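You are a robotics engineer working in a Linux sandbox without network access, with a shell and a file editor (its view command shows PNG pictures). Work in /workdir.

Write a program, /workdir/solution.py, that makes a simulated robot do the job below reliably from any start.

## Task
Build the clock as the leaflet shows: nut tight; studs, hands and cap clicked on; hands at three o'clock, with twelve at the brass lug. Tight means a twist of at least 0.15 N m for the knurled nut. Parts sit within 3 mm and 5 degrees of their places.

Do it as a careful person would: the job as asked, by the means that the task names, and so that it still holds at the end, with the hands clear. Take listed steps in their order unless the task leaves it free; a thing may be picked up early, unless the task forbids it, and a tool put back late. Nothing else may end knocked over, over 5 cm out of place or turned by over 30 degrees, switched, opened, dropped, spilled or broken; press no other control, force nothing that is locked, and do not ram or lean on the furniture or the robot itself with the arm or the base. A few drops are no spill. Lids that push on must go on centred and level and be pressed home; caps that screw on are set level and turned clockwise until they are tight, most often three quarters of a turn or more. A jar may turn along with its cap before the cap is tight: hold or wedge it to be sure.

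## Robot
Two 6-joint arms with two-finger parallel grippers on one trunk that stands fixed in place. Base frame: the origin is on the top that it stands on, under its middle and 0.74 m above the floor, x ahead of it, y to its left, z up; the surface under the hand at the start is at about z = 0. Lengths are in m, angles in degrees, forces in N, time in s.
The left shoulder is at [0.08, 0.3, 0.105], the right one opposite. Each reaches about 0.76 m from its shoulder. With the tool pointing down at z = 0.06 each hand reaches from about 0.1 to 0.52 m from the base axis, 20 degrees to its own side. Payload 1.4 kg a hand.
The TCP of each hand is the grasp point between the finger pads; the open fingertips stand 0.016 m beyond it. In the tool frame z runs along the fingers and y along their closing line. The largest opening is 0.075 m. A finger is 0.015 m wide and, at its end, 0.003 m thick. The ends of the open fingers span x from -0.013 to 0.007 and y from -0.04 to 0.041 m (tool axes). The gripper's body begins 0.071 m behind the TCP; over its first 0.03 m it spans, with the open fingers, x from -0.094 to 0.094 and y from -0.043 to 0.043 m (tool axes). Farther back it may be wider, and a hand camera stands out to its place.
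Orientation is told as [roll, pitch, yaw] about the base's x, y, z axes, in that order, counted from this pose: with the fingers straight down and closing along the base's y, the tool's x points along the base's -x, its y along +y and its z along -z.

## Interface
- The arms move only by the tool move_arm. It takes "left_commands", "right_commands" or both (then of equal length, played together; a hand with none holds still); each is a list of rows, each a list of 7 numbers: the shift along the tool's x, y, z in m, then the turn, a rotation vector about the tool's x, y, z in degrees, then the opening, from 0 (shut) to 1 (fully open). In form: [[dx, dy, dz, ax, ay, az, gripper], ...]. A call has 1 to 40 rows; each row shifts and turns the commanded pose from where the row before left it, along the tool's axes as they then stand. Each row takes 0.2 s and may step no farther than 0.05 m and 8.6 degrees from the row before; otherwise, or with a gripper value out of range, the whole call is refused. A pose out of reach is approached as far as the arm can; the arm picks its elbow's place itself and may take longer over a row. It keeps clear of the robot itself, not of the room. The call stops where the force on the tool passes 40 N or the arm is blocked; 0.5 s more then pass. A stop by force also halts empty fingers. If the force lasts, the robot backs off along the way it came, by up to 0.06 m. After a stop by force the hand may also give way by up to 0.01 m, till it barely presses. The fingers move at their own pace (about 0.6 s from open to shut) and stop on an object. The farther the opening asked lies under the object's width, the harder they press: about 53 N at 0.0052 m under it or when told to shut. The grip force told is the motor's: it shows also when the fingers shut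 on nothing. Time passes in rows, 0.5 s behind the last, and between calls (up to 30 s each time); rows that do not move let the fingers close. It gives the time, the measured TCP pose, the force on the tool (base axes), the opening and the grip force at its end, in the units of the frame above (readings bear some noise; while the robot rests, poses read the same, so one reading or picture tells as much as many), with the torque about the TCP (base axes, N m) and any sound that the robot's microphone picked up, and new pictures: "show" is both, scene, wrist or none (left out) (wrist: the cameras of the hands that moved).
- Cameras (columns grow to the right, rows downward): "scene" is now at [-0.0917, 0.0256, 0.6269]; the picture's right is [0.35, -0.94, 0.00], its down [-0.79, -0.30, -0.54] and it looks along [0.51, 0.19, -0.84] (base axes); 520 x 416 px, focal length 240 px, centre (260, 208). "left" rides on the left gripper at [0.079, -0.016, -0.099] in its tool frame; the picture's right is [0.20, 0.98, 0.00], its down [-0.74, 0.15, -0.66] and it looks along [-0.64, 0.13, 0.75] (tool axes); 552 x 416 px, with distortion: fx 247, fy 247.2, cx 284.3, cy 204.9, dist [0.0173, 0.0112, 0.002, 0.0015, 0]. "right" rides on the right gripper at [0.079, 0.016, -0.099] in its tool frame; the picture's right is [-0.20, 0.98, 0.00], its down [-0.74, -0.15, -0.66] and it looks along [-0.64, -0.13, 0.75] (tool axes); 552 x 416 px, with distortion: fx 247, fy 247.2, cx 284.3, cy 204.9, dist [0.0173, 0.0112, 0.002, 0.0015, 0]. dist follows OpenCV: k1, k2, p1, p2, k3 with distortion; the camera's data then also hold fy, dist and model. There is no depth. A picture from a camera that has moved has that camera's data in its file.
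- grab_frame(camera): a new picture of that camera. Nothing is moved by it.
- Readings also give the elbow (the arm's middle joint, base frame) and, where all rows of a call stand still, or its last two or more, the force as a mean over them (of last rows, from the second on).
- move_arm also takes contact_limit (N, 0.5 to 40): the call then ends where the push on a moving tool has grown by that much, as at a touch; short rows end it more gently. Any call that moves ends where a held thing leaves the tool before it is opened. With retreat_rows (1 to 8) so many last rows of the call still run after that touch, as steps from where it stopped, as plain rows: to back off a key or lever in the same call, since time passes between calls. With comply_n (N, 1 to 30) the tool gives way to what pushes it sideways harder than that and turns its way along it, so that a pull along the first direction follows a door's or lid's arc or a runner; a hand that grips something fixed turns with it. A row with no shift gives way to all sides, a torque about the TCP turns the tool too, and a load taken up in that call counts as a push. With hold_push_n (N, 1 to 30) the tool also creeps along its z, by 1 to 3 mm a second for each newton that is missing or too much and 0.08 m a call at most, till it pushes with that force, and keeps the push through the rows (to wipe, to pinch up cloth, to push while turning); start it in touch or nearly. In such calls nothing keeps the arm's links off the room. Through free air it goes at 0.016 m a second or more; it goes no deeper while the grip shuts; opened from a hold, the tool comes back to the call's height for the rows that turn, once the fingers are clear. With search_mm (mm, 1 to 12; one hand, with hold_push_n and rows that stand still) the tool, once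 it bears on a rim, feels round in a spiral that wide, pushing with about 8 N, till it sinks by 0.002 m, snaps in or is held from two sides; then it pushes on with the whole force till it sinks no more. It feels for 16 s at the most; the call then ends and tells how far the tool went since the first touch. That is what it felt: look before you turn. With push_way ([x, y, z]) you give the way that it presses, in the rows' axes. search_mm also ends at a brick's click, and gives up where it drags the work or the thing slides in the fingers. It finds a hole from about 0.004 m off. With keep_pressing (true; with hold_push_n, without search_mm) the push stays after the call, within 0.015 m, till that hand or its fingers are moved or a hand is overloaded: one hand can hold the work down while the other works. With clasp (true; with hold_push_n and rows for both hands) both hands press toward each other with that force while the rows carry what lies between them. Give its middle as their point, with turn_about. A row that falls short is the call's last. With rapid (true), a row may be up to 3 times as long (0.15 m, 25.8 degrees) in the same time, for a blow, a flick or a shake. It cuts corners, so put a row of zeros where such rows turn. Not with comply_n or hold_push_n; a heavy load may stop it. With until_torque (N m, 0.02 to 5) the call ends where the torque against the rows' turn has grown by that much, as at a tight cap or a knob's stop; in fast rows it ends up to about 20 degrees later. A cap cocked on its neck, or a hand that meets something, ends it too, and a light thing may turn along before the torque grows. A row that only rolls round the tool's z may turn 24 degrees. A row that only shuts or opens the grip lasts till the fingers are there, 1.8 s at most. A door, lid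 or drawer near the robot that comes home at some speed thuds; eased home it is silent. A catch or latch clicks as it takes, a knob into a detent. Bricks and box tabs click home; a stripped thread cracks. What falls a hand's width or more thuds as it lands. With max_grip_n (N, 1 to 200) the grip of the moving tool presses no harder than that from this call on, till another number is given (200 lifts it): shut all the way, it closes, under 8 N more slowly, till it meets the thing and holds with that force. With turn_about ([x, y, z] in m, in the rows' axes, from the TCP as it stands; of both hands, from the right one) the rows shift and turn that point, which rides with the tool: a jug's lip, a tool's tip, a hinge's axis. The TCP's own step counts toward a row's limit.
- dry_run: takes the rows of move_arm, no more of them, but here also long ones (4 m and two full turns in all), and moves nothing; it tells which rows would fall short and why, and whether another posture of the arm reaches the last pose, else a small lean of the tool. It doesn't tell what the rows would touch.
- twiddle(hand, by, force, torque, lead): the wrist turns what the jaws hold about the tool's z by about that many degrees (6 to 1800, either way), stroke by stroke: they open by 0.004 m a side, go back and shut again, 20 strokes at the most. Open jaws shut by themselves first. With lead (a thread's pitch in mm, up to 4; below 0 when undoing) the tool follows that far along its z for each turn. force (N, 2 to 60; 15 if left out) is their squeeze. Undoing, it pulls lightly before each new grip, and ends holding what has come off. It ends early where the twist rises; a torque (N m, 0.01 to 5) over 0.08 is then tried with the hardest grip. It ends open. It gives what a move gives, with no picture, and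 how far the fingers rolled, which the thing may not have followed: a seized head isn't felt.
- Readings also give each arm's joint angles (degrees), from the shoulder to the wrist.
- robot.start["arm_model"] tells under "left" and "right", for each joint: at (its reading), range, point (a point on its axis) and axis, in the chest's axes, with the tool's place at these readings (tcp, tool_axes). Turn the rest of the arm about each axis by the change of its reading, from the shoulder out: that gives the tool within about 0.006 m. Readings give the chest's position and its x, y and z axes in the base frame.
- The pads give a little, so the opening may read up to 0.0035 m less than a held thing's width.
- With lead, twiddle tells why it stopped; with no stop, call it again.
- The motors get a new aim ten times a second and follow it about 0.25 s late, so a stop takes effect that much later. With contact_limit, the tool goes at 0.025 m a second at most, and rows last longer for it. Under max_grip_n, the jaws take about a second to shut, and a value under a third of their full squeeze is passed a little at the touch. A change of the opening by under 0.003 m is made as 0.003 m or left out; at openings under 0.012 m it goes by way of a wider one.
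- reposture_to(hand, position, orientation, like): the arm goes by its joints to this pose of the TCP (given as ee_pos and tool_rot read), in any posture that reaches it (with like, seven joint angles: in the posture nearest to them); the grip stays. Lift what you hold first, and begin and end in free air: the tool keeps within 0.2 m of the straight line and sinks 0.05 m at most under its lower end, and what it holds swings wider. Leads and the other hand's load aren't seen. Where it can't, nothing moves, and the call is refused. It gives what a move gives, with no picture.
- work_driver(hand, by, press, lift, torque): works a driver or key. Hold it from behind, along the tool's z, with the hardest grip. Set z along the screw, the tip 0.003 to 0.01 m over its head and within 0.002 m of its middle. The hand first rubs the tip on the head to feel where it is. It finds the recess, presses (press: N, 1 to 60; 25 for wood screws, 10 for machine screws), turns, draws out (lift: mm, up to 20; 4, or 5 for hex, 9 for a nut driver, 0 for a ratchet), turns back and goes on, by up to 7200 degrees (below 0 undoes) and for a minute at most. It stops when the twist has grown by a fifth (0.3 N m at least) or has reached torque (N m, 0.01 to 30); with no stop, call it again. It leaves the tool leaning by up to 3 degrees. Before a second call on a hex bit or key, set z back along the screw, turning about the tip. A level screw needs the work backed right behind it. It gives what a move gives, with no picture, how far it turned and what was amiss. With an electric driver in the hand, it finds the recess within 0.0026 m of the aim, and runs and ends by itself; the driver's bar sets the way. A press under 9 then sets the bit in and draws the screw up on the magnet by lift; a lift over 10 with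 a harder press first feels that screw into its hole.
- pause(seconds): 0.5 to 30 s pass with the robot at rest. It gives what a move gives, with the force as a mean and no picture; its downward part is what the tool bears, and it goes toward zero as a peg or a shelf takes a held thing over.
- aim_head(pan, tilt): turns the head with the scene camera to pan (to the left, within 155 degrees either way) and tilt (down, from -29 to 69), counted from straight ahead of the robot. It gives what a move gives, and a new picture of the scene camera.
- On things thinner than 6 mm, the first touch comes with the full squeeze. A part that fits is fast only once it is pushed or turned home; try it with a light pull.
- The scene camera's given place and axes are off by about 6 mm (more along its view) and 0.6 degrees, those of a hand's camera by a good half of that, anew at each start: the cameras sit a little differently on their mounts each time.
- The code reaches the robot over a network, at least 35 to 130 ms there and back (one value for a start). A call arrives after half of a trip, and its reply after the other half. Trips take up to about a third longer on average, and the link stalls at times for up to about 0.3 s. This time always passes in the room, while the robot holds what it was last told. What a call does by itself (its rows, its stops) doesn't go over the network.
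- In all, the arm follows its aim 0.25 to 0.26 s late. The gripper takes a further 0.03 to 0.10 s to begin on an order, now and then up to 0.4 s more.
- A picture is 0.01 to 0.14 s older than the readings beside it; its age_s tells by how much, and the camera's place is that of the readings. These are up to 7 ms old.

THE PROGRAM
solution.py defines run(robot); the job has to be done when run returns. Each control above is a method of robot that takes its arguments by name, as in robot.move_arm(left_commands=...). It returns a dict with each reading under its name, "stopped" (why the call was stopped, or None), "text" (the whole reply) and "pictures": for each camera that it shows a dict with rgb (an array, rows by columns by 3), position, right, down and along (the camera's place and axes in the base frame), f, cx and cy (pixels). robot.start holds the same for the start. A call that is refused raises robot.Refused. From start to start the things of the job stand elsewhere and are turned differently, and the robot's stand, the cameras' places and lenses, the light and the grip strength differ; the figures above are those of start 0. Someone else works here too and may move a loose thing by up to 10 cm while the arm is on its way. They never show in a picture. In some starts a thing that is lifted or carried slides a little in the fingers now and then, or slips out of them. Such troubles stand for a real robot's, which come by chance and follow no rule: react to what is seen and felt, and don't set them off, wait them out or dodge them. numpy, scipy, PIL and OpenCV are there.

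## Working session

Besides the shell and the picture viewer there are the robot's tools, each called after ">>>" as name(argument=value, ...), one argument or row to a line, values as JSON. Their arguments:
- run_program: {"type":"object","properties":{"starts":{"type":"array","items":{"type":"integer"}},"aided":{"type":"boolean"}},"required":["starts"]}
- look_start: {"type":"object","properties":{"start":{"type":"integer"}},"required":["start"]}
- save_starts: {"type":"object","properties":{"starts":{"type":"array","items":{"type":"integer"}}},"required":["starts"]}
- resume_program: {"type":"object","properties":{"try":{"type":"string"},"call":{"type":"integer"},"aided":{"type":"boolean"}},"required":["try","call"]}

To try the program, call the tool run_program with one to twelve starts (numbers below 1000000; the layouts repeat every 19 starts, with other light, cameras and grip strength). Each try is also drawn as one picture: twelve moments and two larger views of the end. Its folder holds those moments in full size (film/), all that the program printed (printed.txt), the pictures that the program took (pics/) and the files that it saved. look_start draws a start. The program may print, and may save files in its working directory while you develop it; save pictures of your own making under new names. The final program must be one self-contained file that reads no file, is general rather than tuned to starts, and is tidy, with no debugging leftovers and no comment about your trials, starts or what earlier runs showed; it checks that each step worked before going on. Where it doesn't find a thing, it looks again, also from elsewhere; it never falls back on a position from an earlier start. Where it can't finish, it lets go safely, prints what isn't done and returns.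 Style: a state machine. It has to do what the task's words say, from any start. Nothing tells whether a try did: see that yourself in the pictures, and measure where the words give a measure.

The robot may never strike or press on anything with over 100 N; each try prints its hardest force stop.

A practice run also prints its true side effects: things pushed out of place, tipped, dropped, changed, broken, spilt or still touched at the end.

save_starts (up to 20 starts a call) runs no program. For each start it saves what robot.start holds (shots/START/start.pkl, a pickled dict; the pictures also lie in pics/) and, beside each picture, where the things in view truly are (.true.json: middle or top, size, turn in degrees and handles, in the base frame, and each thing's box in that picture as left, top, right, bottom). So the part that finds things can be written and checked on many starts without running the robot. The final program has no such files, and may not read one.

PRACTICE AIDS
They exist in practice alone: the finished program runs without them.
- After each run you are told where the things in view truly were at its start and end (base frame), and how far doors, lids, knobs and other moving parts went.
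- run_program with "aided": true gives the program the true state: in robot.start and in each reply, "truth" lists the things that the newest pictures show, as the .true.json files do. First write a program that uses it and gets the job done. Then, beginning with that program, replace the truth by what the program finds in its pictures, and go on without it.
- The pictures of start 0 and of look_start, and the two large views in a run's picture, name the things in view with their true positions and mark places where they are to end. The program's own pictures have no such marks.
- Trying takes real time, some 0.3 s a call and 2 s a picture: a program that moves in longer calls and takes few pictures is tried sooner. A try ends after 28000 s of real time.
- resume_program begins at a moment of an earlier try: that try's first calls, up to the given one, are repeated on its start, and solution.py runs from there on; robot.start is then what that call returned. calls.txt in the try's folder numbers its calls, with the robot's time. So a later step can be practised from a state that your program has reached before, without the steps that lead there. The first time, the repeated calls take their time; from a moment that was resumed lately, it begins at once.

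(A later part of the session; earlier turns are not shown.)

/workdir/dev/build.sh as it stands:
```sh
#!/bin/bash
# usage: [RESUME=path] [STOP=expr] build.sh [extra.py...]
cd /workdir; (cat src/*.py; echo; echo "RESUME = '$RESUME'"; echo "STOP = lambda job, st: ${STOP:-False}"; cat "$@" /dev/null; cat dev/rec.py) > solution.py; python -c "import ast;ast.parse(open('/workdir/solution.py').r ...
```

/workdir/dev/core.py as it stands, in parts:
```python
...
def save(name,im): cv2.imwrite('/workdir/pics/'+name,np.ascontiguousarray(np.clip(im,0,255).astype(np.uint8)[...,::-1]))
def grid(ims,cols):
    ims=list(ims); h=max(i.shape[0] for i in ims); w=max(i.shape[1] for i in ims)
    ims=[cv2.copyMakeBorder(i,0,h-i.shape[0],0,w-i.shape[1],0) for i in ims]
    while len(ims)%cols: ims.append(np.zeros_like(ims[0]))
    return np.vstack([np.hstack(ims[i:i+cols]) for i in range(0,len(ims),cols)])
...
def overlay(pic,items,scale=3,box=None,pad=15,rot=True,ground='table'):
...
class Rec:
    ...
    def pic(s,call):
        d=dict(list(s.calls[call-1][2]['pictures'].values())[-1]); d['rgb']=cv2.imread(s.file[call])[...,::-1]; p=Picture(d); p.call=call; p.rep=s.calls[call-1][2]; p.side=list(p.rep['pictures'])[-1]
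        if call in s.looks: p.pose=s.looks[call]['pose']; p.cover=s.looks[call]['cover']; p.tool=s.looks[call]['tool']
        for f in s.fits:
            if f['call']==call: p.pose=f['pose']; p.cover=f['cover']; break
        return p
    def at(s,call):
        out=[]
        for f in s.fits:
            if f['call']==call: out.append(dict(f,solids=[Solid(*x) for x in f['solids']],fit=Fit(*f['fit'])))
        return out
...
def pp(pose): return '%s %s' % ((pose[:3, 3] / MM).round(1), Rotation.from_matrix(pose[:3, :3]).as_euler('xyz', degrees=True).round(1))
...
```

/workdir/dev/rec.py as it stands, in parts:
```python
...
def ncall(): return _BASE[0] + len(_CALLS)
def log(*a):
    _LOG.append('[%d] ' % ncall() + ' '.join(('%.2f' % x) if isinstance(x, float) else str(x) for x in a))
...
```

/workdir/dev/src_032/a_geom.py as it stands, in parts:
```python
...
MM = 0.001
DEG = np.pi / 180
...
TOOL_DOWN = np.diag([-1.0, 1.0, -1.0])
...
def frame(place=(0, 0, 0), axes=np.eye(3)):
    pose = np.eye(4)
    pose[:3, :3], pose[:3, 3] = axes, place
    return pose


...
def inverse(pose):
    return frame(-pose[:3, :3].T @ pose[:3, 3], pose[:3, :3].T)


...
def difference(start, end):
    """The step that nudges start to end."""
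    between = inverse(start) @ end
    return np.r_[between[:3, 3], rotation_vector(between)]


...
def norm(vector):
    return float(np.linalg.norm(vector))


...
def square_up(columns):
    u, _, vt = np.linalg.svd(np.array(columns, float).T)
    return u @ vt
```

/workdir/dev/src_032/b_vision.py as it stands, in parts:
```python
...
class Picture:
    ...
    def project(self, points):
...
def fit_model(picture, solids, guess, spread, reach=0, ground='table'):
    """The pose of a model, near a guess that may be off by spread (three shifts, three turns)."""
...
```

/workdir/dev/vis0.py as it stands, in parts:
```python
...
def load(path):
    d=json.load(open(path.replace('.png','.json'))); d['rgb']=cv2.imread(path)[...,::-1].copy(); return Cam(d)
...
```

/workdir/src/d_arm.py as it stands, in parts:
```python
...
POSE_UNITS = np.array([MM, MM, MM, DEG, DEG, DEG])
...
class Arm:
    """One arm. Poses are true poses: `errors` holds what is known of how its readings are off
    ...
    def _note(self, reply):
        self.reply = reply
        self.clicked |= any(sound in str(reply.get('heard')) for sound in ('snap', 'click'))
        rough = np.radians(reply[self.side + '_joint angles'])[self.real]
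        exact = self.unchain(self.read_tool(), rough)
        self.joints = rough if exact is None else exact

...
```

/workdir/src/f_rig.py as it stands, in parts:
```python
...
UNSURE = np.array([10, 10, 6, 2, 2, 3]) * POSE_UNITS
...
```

View /workdir/pics/a.png

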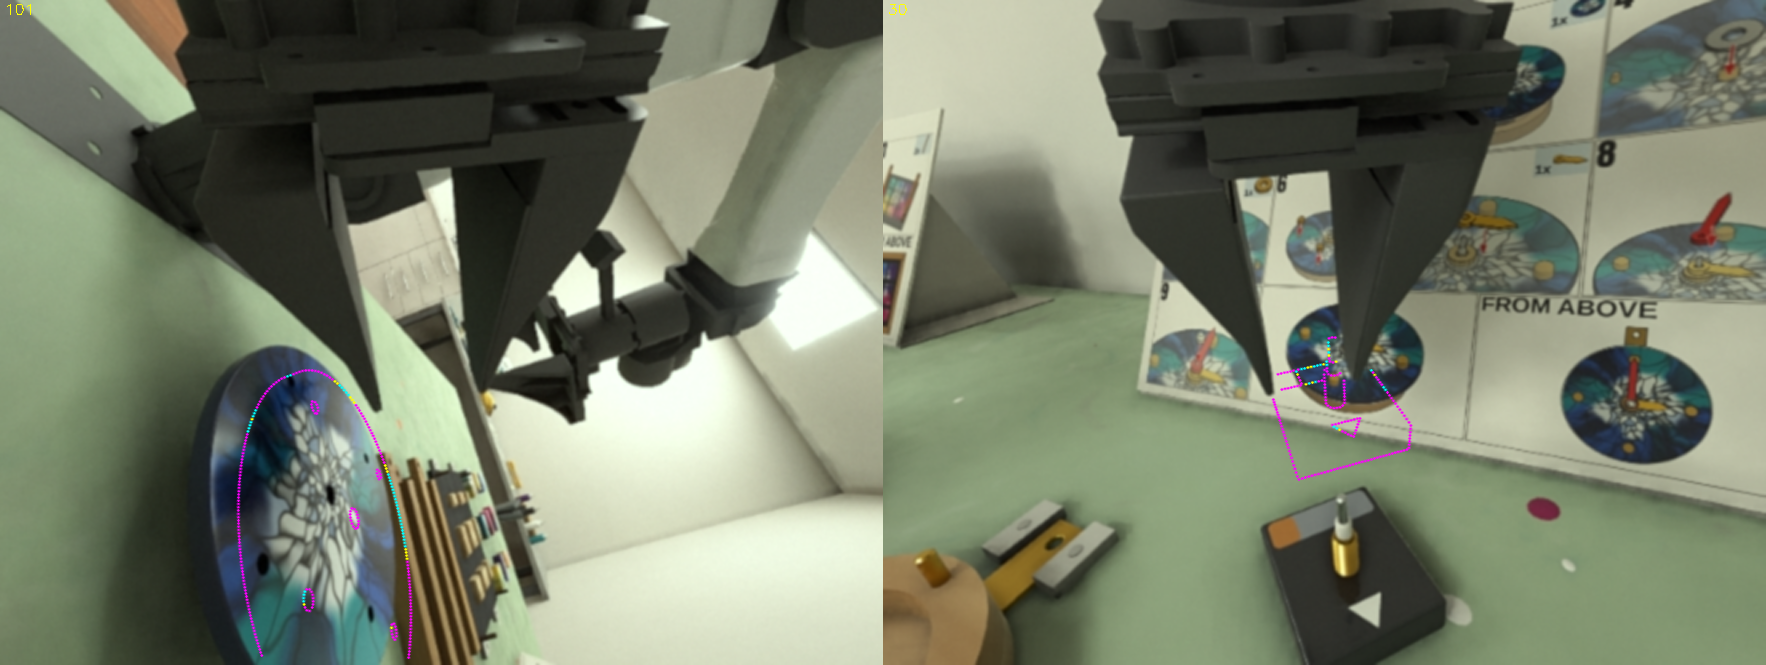

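```bash
cd /workdir/dev; python - <<'E'
from core import *
a=Rec('034_start31'); b=Rec('034_start33')
ims=[]
for r,c in ((a,101),(b,30),(b,85),(b,94)):
    f=r.at(c)[0]; p=r.pic(c)
    ims.append(overlay(p,[(f['solids'],f['guess'])],1.3,box=np.array([0,0,552,416])))
    print(c,p.side,r.calls[c-2][2][p.side+'_joint angles'],pp(p.tool),f['a'],f['k'],p.rep['pictures'][p.side].get('age_s'))
    for reach in (0,12,25,35,45,60):
        g=fit_model(p,f['solids'],f['guess'],f['spread'],reach); h=fit_model(p,f['solids'],f['guess'],UNSURE,reach)
        print('  ',reach,round(g.quality,2),(difference(f['guess'],g.pose)/POSE_UNITS).round(1),round(h.quality,2),(difference(f['guess'],h.pose)/POSE_UNITS).round(1))
save('a.png',grid(ims,2))
E
```

```text
101 right [77.8, 27.7, 0.0, 108.0, -27.4, 93.9, -87.2] [225.4 251.7 122.1] [-108.7    0.1  -18.1] (25,) {} 0.036
   0 0.26 [-0.5 -1.3  1.2 -1.7  1.1  1.3] 0.26 [-0.5 -1.3  1.2 -1.7  1.1  1.3]
   12 0.26 [-0.3 -2.5  1.5 -1.6  1.2  1.9] 0.26 [-0.3 -2.5  1.5 -1.6  1.2  1.9]
   25 0.26 [-0.3 -2.5  1.5 -1.6  1.2  1.9] 0.26 [-0.3 -2.5  1.5 -1.6  1.2  1.9]
   35 0.26 [-0.3 -2.5  1.5 -1.6  1.2  1.9] 0.26 [-0.3 -2.5  1.5 -1.6  1.2  1.9]
   45 0.26 [-0.3 -2.5  1.5 -1.6  1.2  1.9] 0.26 [-0.3 -2.5  1.5 -1.6  1.2  1.9]
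   60 0.26 [-0.3 -2.5  1.5 -1.6  1.2  1.9] 0.26 [-0.3 -2.5  1.5 -1.6  1.2  1.9]
30 right [35.1, 62.4, 0.0, 20.5, 83.2, 87.7, -2.3] [465.    1.   73.3] [ 179.8   18.  -143.5] (35,) {} 0.019
   0 0.09 [ 0.6  0.7 -0.  -0.  -0.   1.2] 0.1 [ 1.  -2.8  3.1 -0.6  0.5 -2.7]
   12 0.09 [-0.7  7.1  0.   0.   0.   1.1] 0.1 [2.6 6.3 5.7 0.4 0.  0.8]
   25 0.15 [-11.3  17.2   0.   -0.    0.   -2.3] 0.14 [-5.1 15.2 10.1  0.6  0.2 -0.9]
   35 0.18 [-25.3  21.9   0.1  -0.    0.   -6.6] 0.19 [-15.5  18.5   8.9   0.2  -1.3   0. ]
   45 0.18 [-25.4  22.    0.1  -0.    0.   -6.7] 0.16 [-17.1  20.2   7.9   0.   -1.1  -0.1]
   60 0.17 [ 54.8 -11.7  -0.1  -0.    0.   -1.3] 0.93 [ 35.1  -2.2 -33.1  -1.3  -7.4  -0.5]
85 right [35.2, 58.2, 0.0, 25.7, 79.1, 87.5, -2.3] [468.7   4.2  88.1] [ 179.8   21.1 -143.5] (35,) {} 0.024
   0 0.46 [ 6.1  2.5 -0.1  0.   0.  -0.6] 0.93 [ 3.7  3.7 -5.3 -0.1 -1.3 -0.3]
   12 0.45 [ 6.1  2.5 -0.1  0.   0.  -0.5] 0.93 [ 3.7  3.7 -5.3 -0.2 -1.2 -0.3]
   25 0.45 [ 6.1  2.5 -0.1  0.   0.  -0.5] 0.93 [ 3.7  3.7 -5.3 -0.2 -1.2 -0.3]
   35 0.45 [ 6.1  2.5 -0.1  0.   0.  -0.5] 0.93 [ 3.7  3.7 -5.3 -0.2 -1.2 -0.3]
   45 0.45 [ 6.1  2.5 -0.1  0.   0.  -0.5] 0.93 [ 3.7  3.7 -5.3 -0.2 -1.2 -0.3]
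   60 0.45 [ 6.1  2.5 -0.1  0.   0.  -0.5] 0.93 [ 3.7  3.7 -5.3 -0.2 -1.2 -0.3]
94 right [34.7, 52.1, 0.0, 49.5, 62.4, 87.6, -2.2] [465.4  -2.9  34.4] [ 179.9   20.1 -144. ] (6,) {} 0.048
   0 0.75 [-4.4  2.5 -0.4  0.  -0.   0.4] 0.8 [-5.4  2.9 -1.5 -0.1 -0.1  0.7]
   12 0.75 [-4.4  2.5 -0.4  0.  -0.   0.4] 0.79 [-5.4  2.9 -1.5 -0.  -0.1  0.7]
   25 0.75 [-4.4  2.5 -0.4  0.  -0.   0.4] 0.79 [-5.4  2.9 -1.5 -0.  -0.1  0.7]
   35 0.75 [-4.4  2.5 -0.4  0.  -0.   0.4] 0.79 [-5.4  2.9 -1.5 -0.  -0.1  0.7]
   45 0.75 [-4.4  2.5 -0.4  0.  -0.   0.4] 0.79 [-5.4  2.9 -1.5 -0.  -0.1  0.7]
   60 0.75 [-4.4  2.5 -0.4  0.  -0.   0.4] 0.79 [-5.4  2.9 -1.5 -0.  -0.1  0.7]
```

View /workdir/pics/a.png

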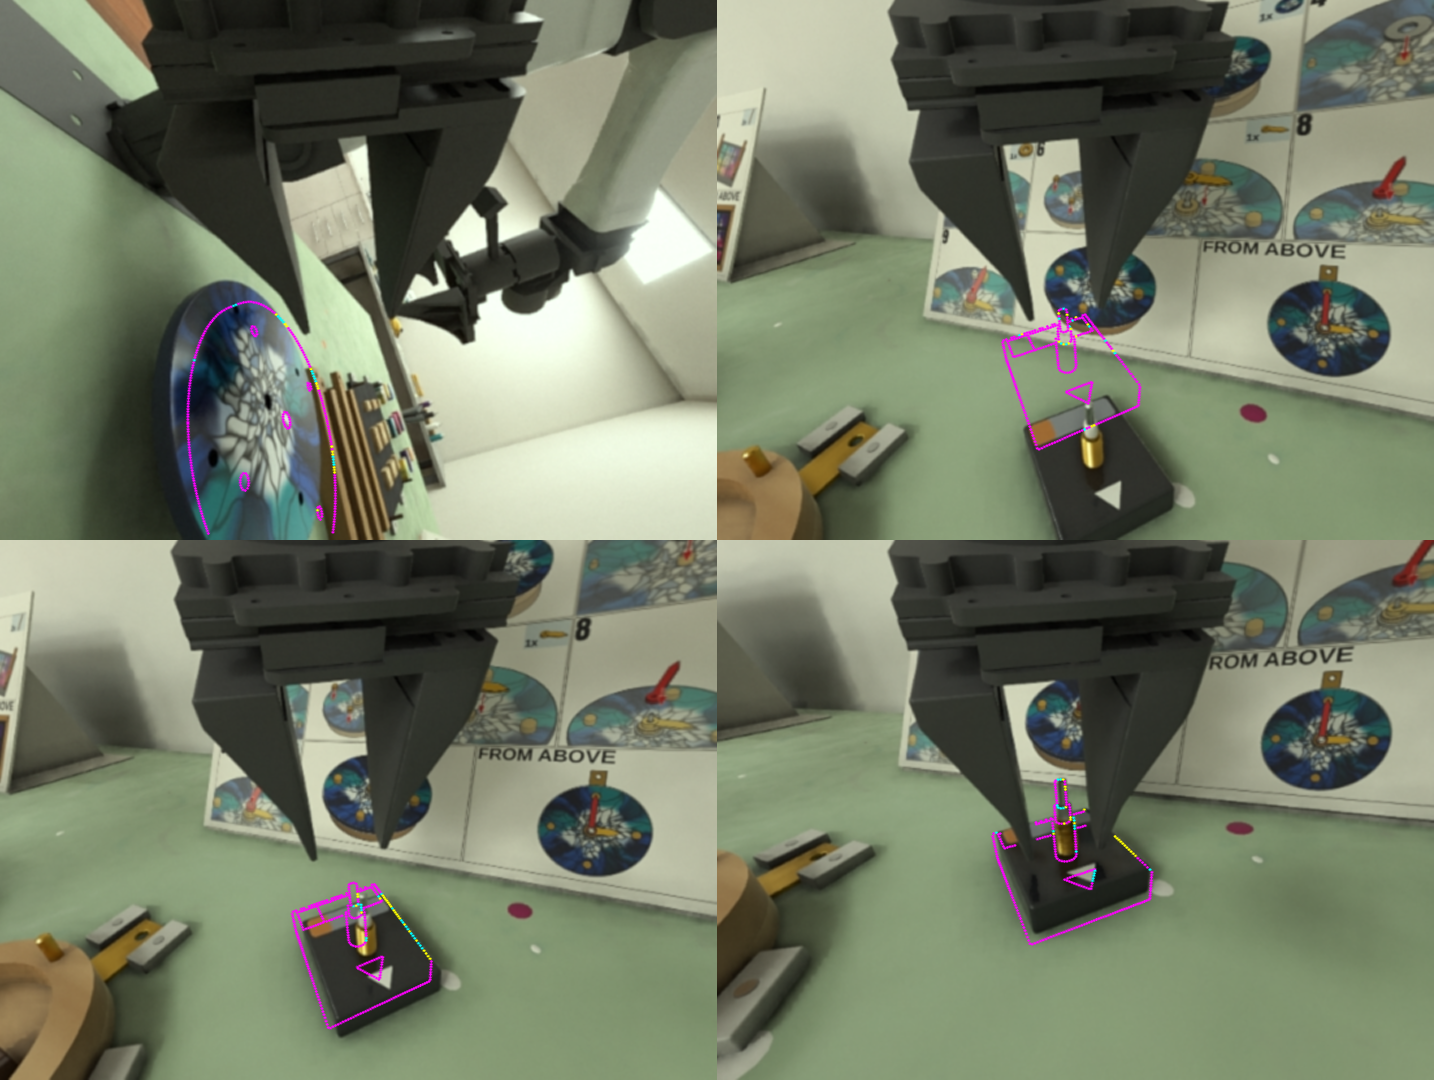

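```bash
cd /workdir/dev; cat > t32.py <<'E'
from core import *
import collections
rows=[]
for d in sorted(glob.glob('/workdir/runs/'+sys.argv[1]+'_*')):
    r=Rec(os.path.basename(d)); last={}; mount={}
    for i,(n,kw,rep) in enumerate(r.calls,1):
        if 'left_ee_pos' in rep:
            lastrep=rep; lastkw=kw
        if n=='grab_frame':
            s=kw['camera']; p=rep['pictures'][s]
            cam=frame(p['position'],square_up([p['right'],p['down'],p['along']]))
            tool=frame(lastrep[s+'_ee_pos'],Rotation.from_euler('xyz',lastrep[s+'_tool_rot'],degrees=True).as_matrix()@TOOL_DOWN)
            rows.append((os.path.basename(d),i,s,inverse(tool)@cam,p['age_s'],rep.get('time_s'),lastrep['time_s']))
print(rep.keys() if n=='grab_frame' else '', [k for k in r.calls[4][2]])
out=[]
for key in set((a[0],a[2]) for a in rows):
    some=[a for a in rows if (a[0],a[2])==key]
    ref=some[0][3]; D=np.array([difference(ref,a[3]) for a in some]); D-=np.median(D,0)
    out+=[(norm(x[:3])/MM,norm(x[3:])/DEG,a[0],a[1],a[2],a[4]) for x,a in zip(D,some)]
out.sort(reverse=True)
print(len(out),np.percentile([o[0] for o in out],[50,75,90,95,99]))
for o in out[:25]: print('%.1f %.2f'%o[:2],*o[2:])
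E
python t32.py 034; sed -n 28,31p ../runs/034_start33/calls.txt; python - <<'E'
from core import *
r=Rec('034_start33')
n,kw,rep=r.calls[28]
print(np.array(kw['right_commands'])[-8:].round(4)); print(len(kw['right_commands']),rep['right_ee_pos'],rep['right_joint angles'],rep['right_force'])
n,kw,rep=r.calls[30]; print(n,{k:v for k,v in rep.items() if k not in('truth','text')})
n,kw,rep=r.calls[31]; print(n,kw,rep['right_ee_pos'])
E
```

```text
 ['stopped', 'text', 'taken', 'truth', 'pictures']
1259 [0.4145 0.6328 0.9994 1.222  1.854 ]
2.8 0.09 034_start31 18 right 0.027
2.7 0.09 034_start27 89 right 0.123
2.6 0.08 034_start33 144 right 0.024
2.6 0.07 034_start28 93 right 0.029
2.5 0.12 034_start27 39 right 0.13
2.5 0.16 034_start31 14 right 0.032
2.5 0.74 034_start33 64 right 0.028
2.4 0.16 034_start31 20 right 0.035
2.3 0.10 034_start27 30 right 0.117
2.2 0.10 034_start27 41 right 0.119
2.1 0.25 034_start34 80 right 0.024
2.0 0.13 034_start28 575 left 0.051
1.9 0.07 034_start31 22 right 0.037
1.8 0.13 034_start31 16 right 0.036
1.8 0.23 034_start34 41 right 0.028
1.8 0.07 034_start33 16 right 0.045
1.8 0.11 034_start27 16 right 0.135
1.8 0.07 034_start20 706 left 0.035
1.7 0.47 034_start33 31 right 0.046
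1.7 0.19 034_start34 39 right 0.038
1.6 0.17 034_start34 18 right 0.033
1.6 0.05 034_start27 561 left 0.121
1.6 0.20 034_start34 30 right 0.02
1.6 0.08 034_start33 18 right 0.035
1.6 0.36 034_start33 63 right 0.025
28 83.4 s move_arm
29 87.8 s move_arm
30 87.9 s grab_frame
31 88.1 s grab_frame
[[-0.0178  0.0231  0.0124 -0.5328 -1.4552 -3.1957  0.38  ]
 [-0.014   0.0208  0.0118 -0.5255 -1.2684 -2.7695  0.38  ]
 [-0.0106  0.0177  0.0105 -0.4799 -1.055  -2.2906  0.38  ]
 [-0.0077  0.0144  0.0087 -0.41   -0.8408 -1.8163  0.38  ]
 [-0.0056  0.0113  0.0069 -0.3345 -0.652  -1.4023  0.38  ]
 [-0.0041  0.0089  0.0055 -0.2725 -0.5115 -1.0963  0.38  ]
 [-0.0033  0.0077  0.0048 -0.2397 -0.4368 -0.9334  0.38  ]
 [ 0.      0.      0.     -0.     -0.     -0.      0.38  ]]
19 [0.47, -0.0054, 0.0736] [35.1, 62.4, 0.0, 20.5, 83.2, 87.7, -2.3] [3.1, 1.1, -0.7]
grab_frame {'stopped': None, 'taken': '', 'pictures': {'right': {'position': array([ 0.3842, -0.0552,  0.151 ]), 'right': array([-0.4447,  0.8921,  0.0793]), 'down': array([0.5442, 0.1988, 0.815 ]), 'along': array([ 0.7114,  0.4056, -0.5739]), 'f': 247.0, 'cx': 284.3, 'cy': 204.9, 'fy': 247.2, 'dist': array([0.0173, 0.0112, 0.002 , 0.0015, 0.    ]), 'model': 'radial', 'age_s': 0.046}}}
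move_arm {'right_commands': [[0.007308632857738584, -0.0003962698883454574, 0.007822575119338928, -0.15393514136560635, 2.0223869154580503, 0.21342689386849042, 0.38]]} [0.4716, -0.004, 0.0774]
```

```bash
cd /workdir/dev; python - <<'E'
from core import *
b=Rec('034_start33')
ims=[]
f=b.at(30)[0]
for c in (30,31,41,42,74,85):
    p=b.pic(c)
    im=overlay(p,[(f['solids'],f['guess'])],1,box=np.array([0,0,552,416])); cv2.putText(im,str(c),(4,14),0,0.5,(255,255,0),1); ims.append(im)
    k=c-1
    while 'right_ee_pos' not in b.calls[k][2]: k-=1
    rep=b.calls[k][2]
    d=p.rep['pictures']['right']
    print(c,rep['right_joint angles'],rep['right_ee_pos'],rep['right_force'],rep['right_ft_torque'],d['position'],d['along'],pp(p.pose),p.pose[:3,2])
save('a.png',grid(ims,3))
E
```

```text
30 [35.1, 62.4, 0.0, 20.5, 83.2, 87.7, -2.3] [0.47, -0.0054, 0.0736] [3.1, 1.1, -0.7] [-0.06, 0.05, -0.01] [ 0.384  -0.0554  0.1513] [ 0.7105  0.405  -0.5754] [365.3 -51.6 145.7] [121.   -3.7 115.4] [ 0.7597  0.3978 -0.5143]
31 [35.1, 62.4, 0.0, 20.5, 83.2, 87.7, -2.3] [0.47, -0.0054, 0.0736] [3.1, 1.1, -0.7] [-0.06, 0.05, -0.01] [ 0.3842 -0.0552  0.151 ] [ 0.7114  0.4056 -0.5739] [365.3 -51.6 145.7] [121.   -3.7 115.4] [ 0.7597  0.3978 -0.5143]
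41 [35.0, 58.8, 0.0, 24.4, 79.8, 87.6, -2.3] [0.4745, -0.003, 0.0881] [1.2, -0.2, 0.6] [-0.01, 0.01, 0.01] [ 0.3849 -0.0553  0.1618] [ 0.7347  0.4224 -0.5308] [366.6 -51.4 155.2] [118.   -4.3 115.6] [ 0.7812  0.4129 -0.4683]
42 [35.0, 58.8, 0.0, 24.4, 79.8, 87.6, -2.3] [0.4745, -0.003, 0.0881] [1.2, -0.2, 0.6] [-0.01, 0.01, 0.01] [ 0.385  -0.0552  0.1619] [ 0.7349  0.4225 -0.5305] [366.6 -51.4 155.2] [118.   -4.3 115.6] [ 0.7812  0.4129 -0.4683]
74 [35.1, 59.7, 0.0, 22.2, 81.0, 87.5, -2.2] [0.4743, -0.0017, 0.0889] [3.5, 1.3, 0.9] [-0.02, 0.04, -0.01] [ 0.3848 -0.0548  0.1621] [ 0.7326  0.4215 -0.5345] [366.6 -50.2 156. ] [118.   -4.5 115.6] [ 0.7804  0.4138 -0.4687]
85 [35.2, 58.2, 0.0, 25.7, 79.1, 87.5, -2.3] [0.4738, -0.0021, 0.0874] [1.5, 1.3, 0.9] [0.0, -0.03, -0.05] [ 0.3837 -0.0551  0.1598] [ 0.7308  0.4214 -0.537 ] [366.  -50.7 154.5] [118.   -4.4 115.6] [ 0.7804  0.4141 -0.4685]
```

View /workdir/pics/a.png

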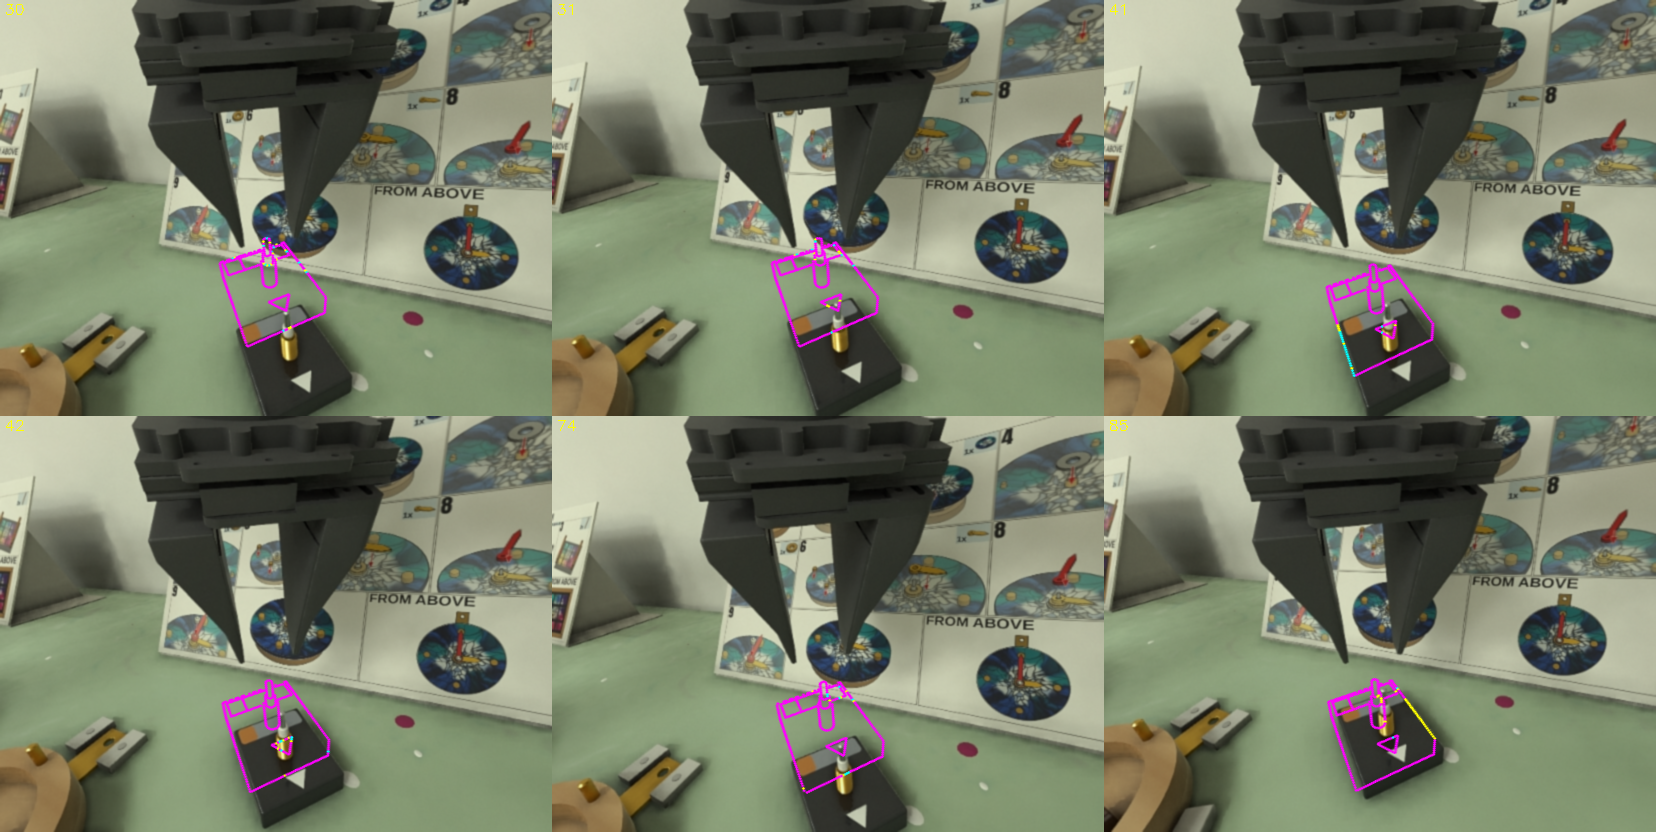

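```bash
cd /workdir/dev; cat > t33.py <<'E'
from core import *
s=pickle.load(open('/workdir/shots/0/start.pkl','rb')); print(s['arm_model']['right']['range'])
out=[]
for d in sorted(glob.glob('/workdir/runs/028_*')+glob.glob('/workdir/runs/03[24]_*')):
    r=Rec(os.path.basename(d))
    for c in sorted(r.looks):
        s=r.calls[c-1][1]['camera']; k=c-1
        while s+'_ee_pos' not in r.calls[k][2]: k-=1
        q=r.calls[k][2][s+'_joint angles']
        if q[3]<36:
            fs=[f for f in r.at(c) if len(f['solids'])>2]
            if not fs: continue
            f=max(fs,key=lambda f:f['fit'].quality); p=r.pic(c)
            g=max((fit_model(p,f['solids'],f['guess'],UNSURE,reach) for reach in (20,70)),key=lambda g:g.quality)
            px=(p.project(g.pose[:3,3])-p.project(f['guess'][:3,3]))
            out.append((q[3],os.path.basename(d),c,s,q[1],q[4],round(g.quality,2),px.round(),(difference(f['guess'],g.pose)/POSE_UNITS).round(0), len(r.calls[k][1].get(s+'_commands',[]))))
for o in sorted(out,key=lambda o:o[0]): print(*o)
E
python t33.py
```

```text
[[-148.0, 173.0], [-88.0, 118.0], [0.0, 0.0], [2.0, 175.0], [-88.0, 88.0], [2.0, 178.0], [-118.0, 118.0]]
17.1 034_start33 63 right 64.0 85.3 0.32 [-20.  54.] [-36.  35.  12.  -0.   0.  -3.] 19
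18.2 032_start35 34 right 57.9 85.3 0.58 [ 0. -2.] [-0.  1. -2. -0. -1.  0.] 19
20.5 034_start33 30 right 62.4 83.2 0.92 [-20. -72.] [ 35.  -2. -33.  -1.  -7.  -1.] 19
22.2 034_start33 74 right 59.7 81.0 0.95 [-17. -62.] [ 27.  -1. -30.  -1.  -6.  -0.] 19
23.1 032_start30 26 left 58.0 79.2 0.95 [ 3. 34.] [-13. -20.   9.   0.   1.   6.] 11
23.2 028_start6 13 right 56.5 84.3 0.77 [ 0. -1.] [-2. -2.  2.  0. -0.  4.] 18
23.2 034_start33 52 right 59.7 80.8 0.95 [-13. -40.] [ 18.   1. -20.  -1.  -4.  -0.] 19
24.1 034_start33 22 right 55.7 83.9 0.78 [-0.  8.] [ 5.  4.  3.  0. -0.  0.] 16
24.4 034_start33 41 right 58.8 79.8 0.93 [-12. -36.] [ 17.   1. -19.  -0.  -4.  -0.] 19
25.2 034_start20 203 right 67.1 43.2 0.75 [-3.  1.] [-1. -5. -0. -0.  1. -0.] 28
25.7 034_start33 85 right 58.2 79.1 0.93 [-7. -7.] [ 4.  4. -5. -0. -1. -0.] 19
26.0 028_start5 13 right 54.3 78.4 0.79 [4. 7.] [ 1.  4.  4.  2.  3. -2.] 16
26.3 028_start1 13 right 54.4 80.8 0.77 [ 3. -0.] [-3.  0.  2.  1. -0.  0.] 13
26.8 028_start11 26 left 54.9 74.7 0.94 [27. -5.] [ 16. -14.  -1.   1.  -1.  -5.] 11
27.1 032_start37 13 right 53.2 85.3 0.78 [0. 7.] [ 3.  4.  2.  0. -1.  1.] 17
31.0 028_start15 13 right 51.4 82.0 0.76 [13. -4.] [-12.   3.   3.   1.   0.  -1.] 15
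31.0 032_start35 13 right 51.4 84.3 0.58 [-0.  0.] [ 1. -1. -2.  0. -1.  1.] 17
31.4 028_start14 13 right 51.7 80.9 0.52 [-7. 12.] [12.  2.  2.  3. -2. -5.] 14
31.8 034_start34 22 right 50.5 81.9 0.8 [5. 0.] [-4.  2.  2.  1.  0. -1.] 15
32.0 028_start17 136 left 55.8 74.0 1.0 [ 4. -0.] [-1. -3.  5. -0. -0. -0.] 16
32.9 028_start17 369 left 55.5 79.1 0.97 [1. 0.] [-1.  1. -2.  0. -0.  0.] 21
33.2 032_start20 13 right 51.0 77.0 0.79 [-11.   5.] [ 8. -5.  4.  1.  0. -1.] 13
33.5 034_start20 22 right 50.6 77.1 0.8 [1. 2.] [-1.  1.  3.  0.  0.  0.] 13
33.7 032_start19 13 right 49.0 78.9 0.77 [8. 2.] [-4.  8. -2.  1. -0. -3.] 17
33.9 028_start16 13 right 50.6 77.3 0.79 [-9. 11.] [11. -0.  4.  1. -0. -1.] 16
34.0 028_start5 26 left 51.5 66.7 0.95 [18.  7.] [-13.  -8.  -2.  -1.   0.   7.] 13
34.0 034_start35 22 right 50.1 77.7 0.78 [6. 8.] [ 2.  9.  1.  1. -1.  1.] 17
34.4 032_start22 30 left 52.5 62.6 0.35 [-1. -2.] [-2. -5.  2. -1.  1. -1.] 7
34.4 032_start36 141 left 54.9 75.0 0.99 [-0. -1.] [ 1. -1.  2. -1. -0. -0.] 16
35.4 032_start25 91 right 60.9 39.6 0.88 [-4.  4.] [-1. -8.  1. -0.  0. -0.] 28
35.4 034_start31 29 left 49.8 82.7 0.97 [ 6. -1.] [-5.  1. -3. -1.  1. 15.] 19
35.5 028_start11 28 left 52.3 68.0 0.95 [ 2. -3.] [ 2.  1. -1.  0. -0. -0.] 4
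35.5 032_start23 13 right 49.3 76.2 0.77 [-3.  7.] [ 7.  3. -0.  1. -0.  3.] 16
35.6 032_start21 13 right 48.7 71.5 0.81 [-0.  0.] [ 0. -0.  0. -0. -0.  0.] 14
35.7 032_start25 13 right 49.9 78.7 0.77 [1. 1.] [ 1.  2. -1. -2. -0. -1.] 16
35.9 028_start18 28 left 49.5 84.6 0.96 [-5.  3.] [-5.  2. -3.  0. -0.  6.] 19
```

```bash
cd /workdir && cat > solution.py <<'E'
import numpy as np, cv2
def run(robot):
    ims=[]
    def pic():
        p=robot.grab_frame(camera='right')['pictures']['right']; ims.append(p['rgb'][200:416,150:400]); print('  pic',p['position'],p['along'],p['age_s'])
    def show(r): print(r['time_s'],r['right_ee_pos'],r['right_joint angles'],r['right_elbow'],r['right_force'],r['right_ft_torque'])
    show(robot.start)
    pic(); pic()
    for s in (0.5,0.5,1,3):
        show(robot.pause(seconds=s)); pic()
    show(robot.move_arm(right_commands=[[0,0,0,0,0,0,0.38]]*2)); pic()
    show(robot.move_arm(right_commands=[[0,0,0.01,0,0,0,0.38]])); pic()
    cv2.imwrite('mine.png',np.vstack([np.hstack(ims[:4]),np.hstack(ims[4:])])[...,::-1])
E
```

```text
(no output)
```

>>> resume_program(
  try="034_start33",
  call=29,
  aided=true,
)

```text
start 33: the program ran to its end; ended at 98 s after 14 calls; force stops 0; side effects: none; picture: runs/035_start33/film.png
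truly, at the start (base frame, m): clock movement middle [0.476, 0.007, 0.027], turned 138.0 degrees; poured clock face middle [0.328, 0.367, 0.034], turned -105.0 degrees; washer middle [0.307, 0.006, 0.018], turned -74.0 degrees; knurled nut middle [0.324, -0.052, 0.019], turned -74.0 degrees; hour hand middle [0.271, -0.012, 0.019], turned -74.0 degrees; minute hand middle [0.255, -0.103, 0.019], turned 16.0 degrees; drying puck middle [0.328, 0.367, 0.015], turned -125.0 degrees; clock case middle [0.357, 0.15, 0.021], turned -90.0 degrees; long frame rail middle [0.332, 0.505, 0.011], turned 0.0 degrees; short frame rail middle [0.332, 0.554, 0.011], turned 0.0 degrees; peg board middle [0.268, -0.068, 0.01], turned -74.0 degrees; long frame rail middle [0.332, 0.603, 0.011], turned 0.0 degrees; short frame rail middle [0.332, 0.652, 0.011], turned 0.0 degrees; clock leaflet middle [0.666, 0.025, 0.133], turned -88.0 degrees
truly, at the end (base frame, m): clock movement middle [0.476, 0.007, 0.027], turned 138.0 degrees; poured clock face middle [0.328, 0.367, 0.034], turned -105.0 degrees; washer middle [0.307, 0.006, 0.018], turned -74.0 degrees; knurled nut middle [0.324, -0.052, 0.019], turned -74.0 degrees; hour hand middle [0.271, -0.012, 0.019], turned -74.0 degrees; minute hand middle [0.255, -0.103, 0.019], turned 16.0 degrees; clock leaflet middle [0.666, 0.025, 0.133], turned -88.0 degrees; clock case middle [0.357, 0.15, 0.021], turned -90.0 degrees; peg board middle [0.268, -0.068, 0.01], turned -74.0 degrees; long frame rail middle [0.332, 0.505, 0.011], turned 0.0 degrees; short frame rail middle [0.332, 0.554, 0.011], turned 0.0 degrees; long frame rail middle [0.332, 0.603, 0.011], turned 0.0 degrees; short frame rail middle [0.332, 0.652, 0.011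], turned 0.0 degrees; drying puck middle [0.328, 0.367, 0.015], turned -125.0 degrees; back board middle [0.332, 0.83, 0.016], turned -90.0 degrees
87.8 [0.47, -0.0053, 0.0736] [35.1, 62.4, 0.0, 20.5, 83.2, 87.7, -2.3] [0.2681, -0.1538, 0.227] [2.3, 1.8, 0.8] [-0.02, 0.03, -0.01]
  pic [ 0.3841 -0.0553  0.1514] [ 0.7105  0.4052 -0.5753] 0.019
  pic [ 0.3843 -0.0552  0.1512] [ 0.7113  0.4057 -0.574 ] 0.039
89.2 [0.4719, -0.0039, 0.074] [35.1, 62.4, 0.0, 20.5, 82.6, 87.7, -2.3] [0.2679, -0.1539, 0.228] [3.3, 2.5, 0.6] [-0.02, 0.03, 0.02]
  pic [ 0.384  -0.0552  0.1501] [ 0.7096  0.4042 -0.5772] 0.018
90.4 [0.4711, -0.0043, 0.072] [35.1, 62.4, 0.0, 20.8, 82.6, 87.7, -2.3] [0.2679, -0.1539, 0.2272] [2.3, 1.4, -0.2] [-0.03, 0.04, 0.02]
  pic [ 0.384 -0.055  0.15 ] [ 0.7095  0.4045 -0.5771] 0.021
92.1 [0.4711, -0.0043, 0.0721] [35.2, 62.4, 0.0, 20.9, 82.6, 87.7, -2.3] [0.2679, -0.1539, 0.2272] [3.4, 1.6, 0.9] [-0.03, -0.02, 0.02]
  pic [ 0.3839 -0.055   0.15  ] [ 0.7095  0.4045 -0.5771] 0.024
95.8 [0.471, -0.0043, 0.0722] [35.2, 62.3, 0.0, 20.9, 82.6, 87.7, -2.3] [0.2679, -0.1541, 0.2281] [2.0, 1.8, 0.9] [-0.02, 0.03, 0.03]
  pic [ 0.3839 -0.0551  0.1502] [ 0.7095  0.4046 -0.577 ] 0.041
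96.9 [0.471, -0.0043, 0.0723] [35.2, 62.3, 0.0, 20.9, 82.6, 87.7, -2.3] [0.2679, -0.1541, 0.2281] [2.5, 1.8, 0.1] [0.0, 0.02, 0.03]
  pic [ 0.3838 -0.0551  0.1502] [ 0.7095  0.4046 -0.577 ] 0.03
98.0 [0.4742, -0.001, 0.0698] [35.3, 60.9, 0.0, 24.5, 79.3, 87.7, -2.2] [0.265, -0.155, 0.234] [-3.3, -2.0, -0.2] [0.02, -0.04, 0.03]
  pic [ 0.3861 -0.0526  0.146 ] [ 0.7189  0.4121 -0.5598] 0.042
```

View /workdir/runs/035_start33/mine.png

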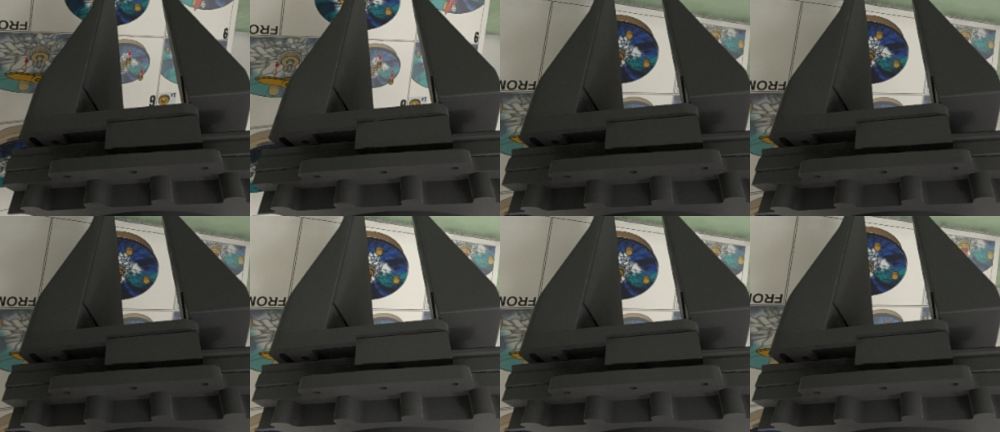

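```bash
cd /workdir && cat > dev/x_settle.py <<'E'
_look0, _swing0 = Arm.look, Arm.swing
def _swing1(self, *p):
    _swing0(self, *p); self.swung = ncall()
def _look1(self):
    if getattr(self, 'swung', -1) != ncall(): return _look0(self)
    ps = [_look0(self)]
    for s in (0.5, 1.0):
        self._note(self.robot.pause(seconds=s)); ps.append(_look0(self))
    g = [p.rgb.mean(2)[:200].astype(np.float32) for p in ps]; w = cv2.createHanningWindow(g[0].shape[::-1], cv2.CV_32F)
    log('TRANSIENT', self.side, np.degrees(self.joints).round(), [np.round(cv2.phaseCorrelate(a.copy(), g[-1].copy(), w)[0], 1).tolist() for a in g[:-1]], [(difference(p.pose, ps[-1].pose)/POSE_UNITS).round(1)[[0,1,2,3]].tolist() for p in ps[:1]])
    return ps[-1]
Arm.look, Arm.swing = _look1, _swing1
E
STOP="job.name=='nut'" dev/build.sh dev/x_settle.py
```

```text
(no output)
```

>>> run_program(
  starts=[31,33],
  aided=true,
)

```text
start 31: the program ran to its end; ended at 449 s after 270 calls; force stops 0; side effects: none; picture: runs/036_start31/film.png
truly, at the start (base frame, m): clock movement middle [0.444, 0.02, 0.027], turned 175.0 degrees; poured clock face middle [0.256, 0.348, 0.034], turned -70.0 degrees; washer middle [0.197, 0.004, 0.018], turned -58.0 degrees; knurled nut middle [0.229, -0.047, 0.019], turned -58.0 degrees; hour hand middle [0.167, -0.024, 0.019], turned -58.0 degrees; minute hand middle [0.178, -0.115, 0.019], turned 32.0 degrees; clock case middle [0.357, 0.15, 0.021], turned -90.0 degrees; long frame rail middle [0.332, 0.505, 0.011], turned 0.0 degrees; clock leaflet middle [0.628, 0.201, 0.133], turned -86.0 degrees; short frame rail middle [0.332, 0.554, 0.011], turned 0.0 degrees; long frame rail middle [0.332, 0.603, 0.011],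 turned 0.0 degrees; peg board middle [0.18, -0.078, 0.01], turned -58.0 degrees; short frame rail middle [0.332, 0.652, 0.011], turned 0.0 degrees
truly, at the end (base frame, m): clock movement middle [0.333, 0.15, 0.037], turned -90.0 degrees; poured clock face middle [0.256, 0.348, 0.034], turned -70.0 degrees; washer middle [0.197, 0.004, 0.018], turned -58.0 degrees; knurled nut middle [0.229, -0.047, 0.019], turned -58.0 degrees; hour hand middle [0.167, -0.024, 0.019], turned -58.0 degrees; minute hand middle [0.178, -0.115, 0.019], turned 32.0 degrees; centre cap middle [0.262, -0.098, 0.021], turned -58.0 degrees; long frame rail middle [0.332, 0.505, 0.011], turned 0.0 degrees; short frame rail middle [0.332, 0.554, 0.011], turned 0.0 degrees; drying puck middle [0.256, 0.348, 0.015], turned -90.0 degrees; long frame rail middle [0.332, 0.603, 0.011], turned 0.0 degrees; short frame rail middle [0.332, 0.652, 0.011], turned 0.0 degrees; peg board middle [0.18, -0.078, 0.01], turned -58.0 degrees; back board middle [0.332, 0.83, 0.016], turned -90.0 degrees; clock case middle [0.357, 0.15, 0.021], turned -90.0 degrees
Not fitted: face, washer, nut, stud at 12, stud at 3, stud at 6, stud at 9, hour hand, minute hand, cap. What went wrong: the face is not where it lay.

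start 33: the program ran to its end; ended at 326 s after 246 calls; force stops 0; side effects: none; picture: runs/036_start33/film.png
truly, at the start (base frame, m): clock movement middle [0.476, 0.007, 0.027], turned 138.0 degrees; poured clock face middle [0.328, 0.367, 0.034], turned -105.0 degrees; washer middle [0.307, 0.006, 0.018], turned -74.0 degrees; knurled nut middle [0.324, -0.052, 0.019], turned -74.0 degrees; hour hand middle [0.271, -0.012, 0.019], turned -74.0 degrees; minute hand middle [0.255, -0.103, 0.019], turned 16.0 degrees; drying puck middle [0.328, 0.367, 0.015], turned -125.0 degrees; clock case middle [0.357, 0.15, 0.021], turned -90.0 degrees; long frame rail middle [0.332, 0.505, 0.011], turned 0.0 degrees; short frame rail middle [0.332, 0.554, 0.011], turned 0.0 degrees; peg board middle [0.268, -0.068, 0.01], turned -74.0 degrees; long frame rail middle [0.332, 0.603, 0.011], turned 0.0 degrees; short frame rail middle [0.332, 0.652, 0.011], turned 0.0 degrees; clock leaflet middle [0.666, 0.025, 0.133], turned -88.0 degrees
truly, at the end (base frame, m): clock movement middle [0.333, 0.15, 0.037], turned -91.0 degrees; poured clock face middle [0.336, 0.15, 0.03], turned -90.0 degrees; washer middle [0.336, 0.15, 0.036], turned -51.0 degrees; knurled nut middle [0.324, -0.052, 0.019], turned -74.0 degrees; hour hand middle [0.271, -0.012, 0.019], turned -74.0 degrees; minute hand middle [0.255, -0.103, 0.019], turned 16.0 degrees; centre cap middle [0.341, -0.109, 0.021], turned -74.0 degrees; clock case middle [0.357, 0.15, 0.021], turned -90.0 degrees; drying puck middle [0.328, 0.367, 0.015], turned -125.0 degrees; peg board middle [0.268, -0.068, 0.01], turned -74.0 degrees; clock leaflet middle [0.666, 0.025, 0.133],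 turned -88.0 degrees; long frame rail middle [0.332, 0.505, 0.011], turned 0.0 degrees; short frame rail middle [0.332, 0.554, 0.011], turned 0.0 degrees
```

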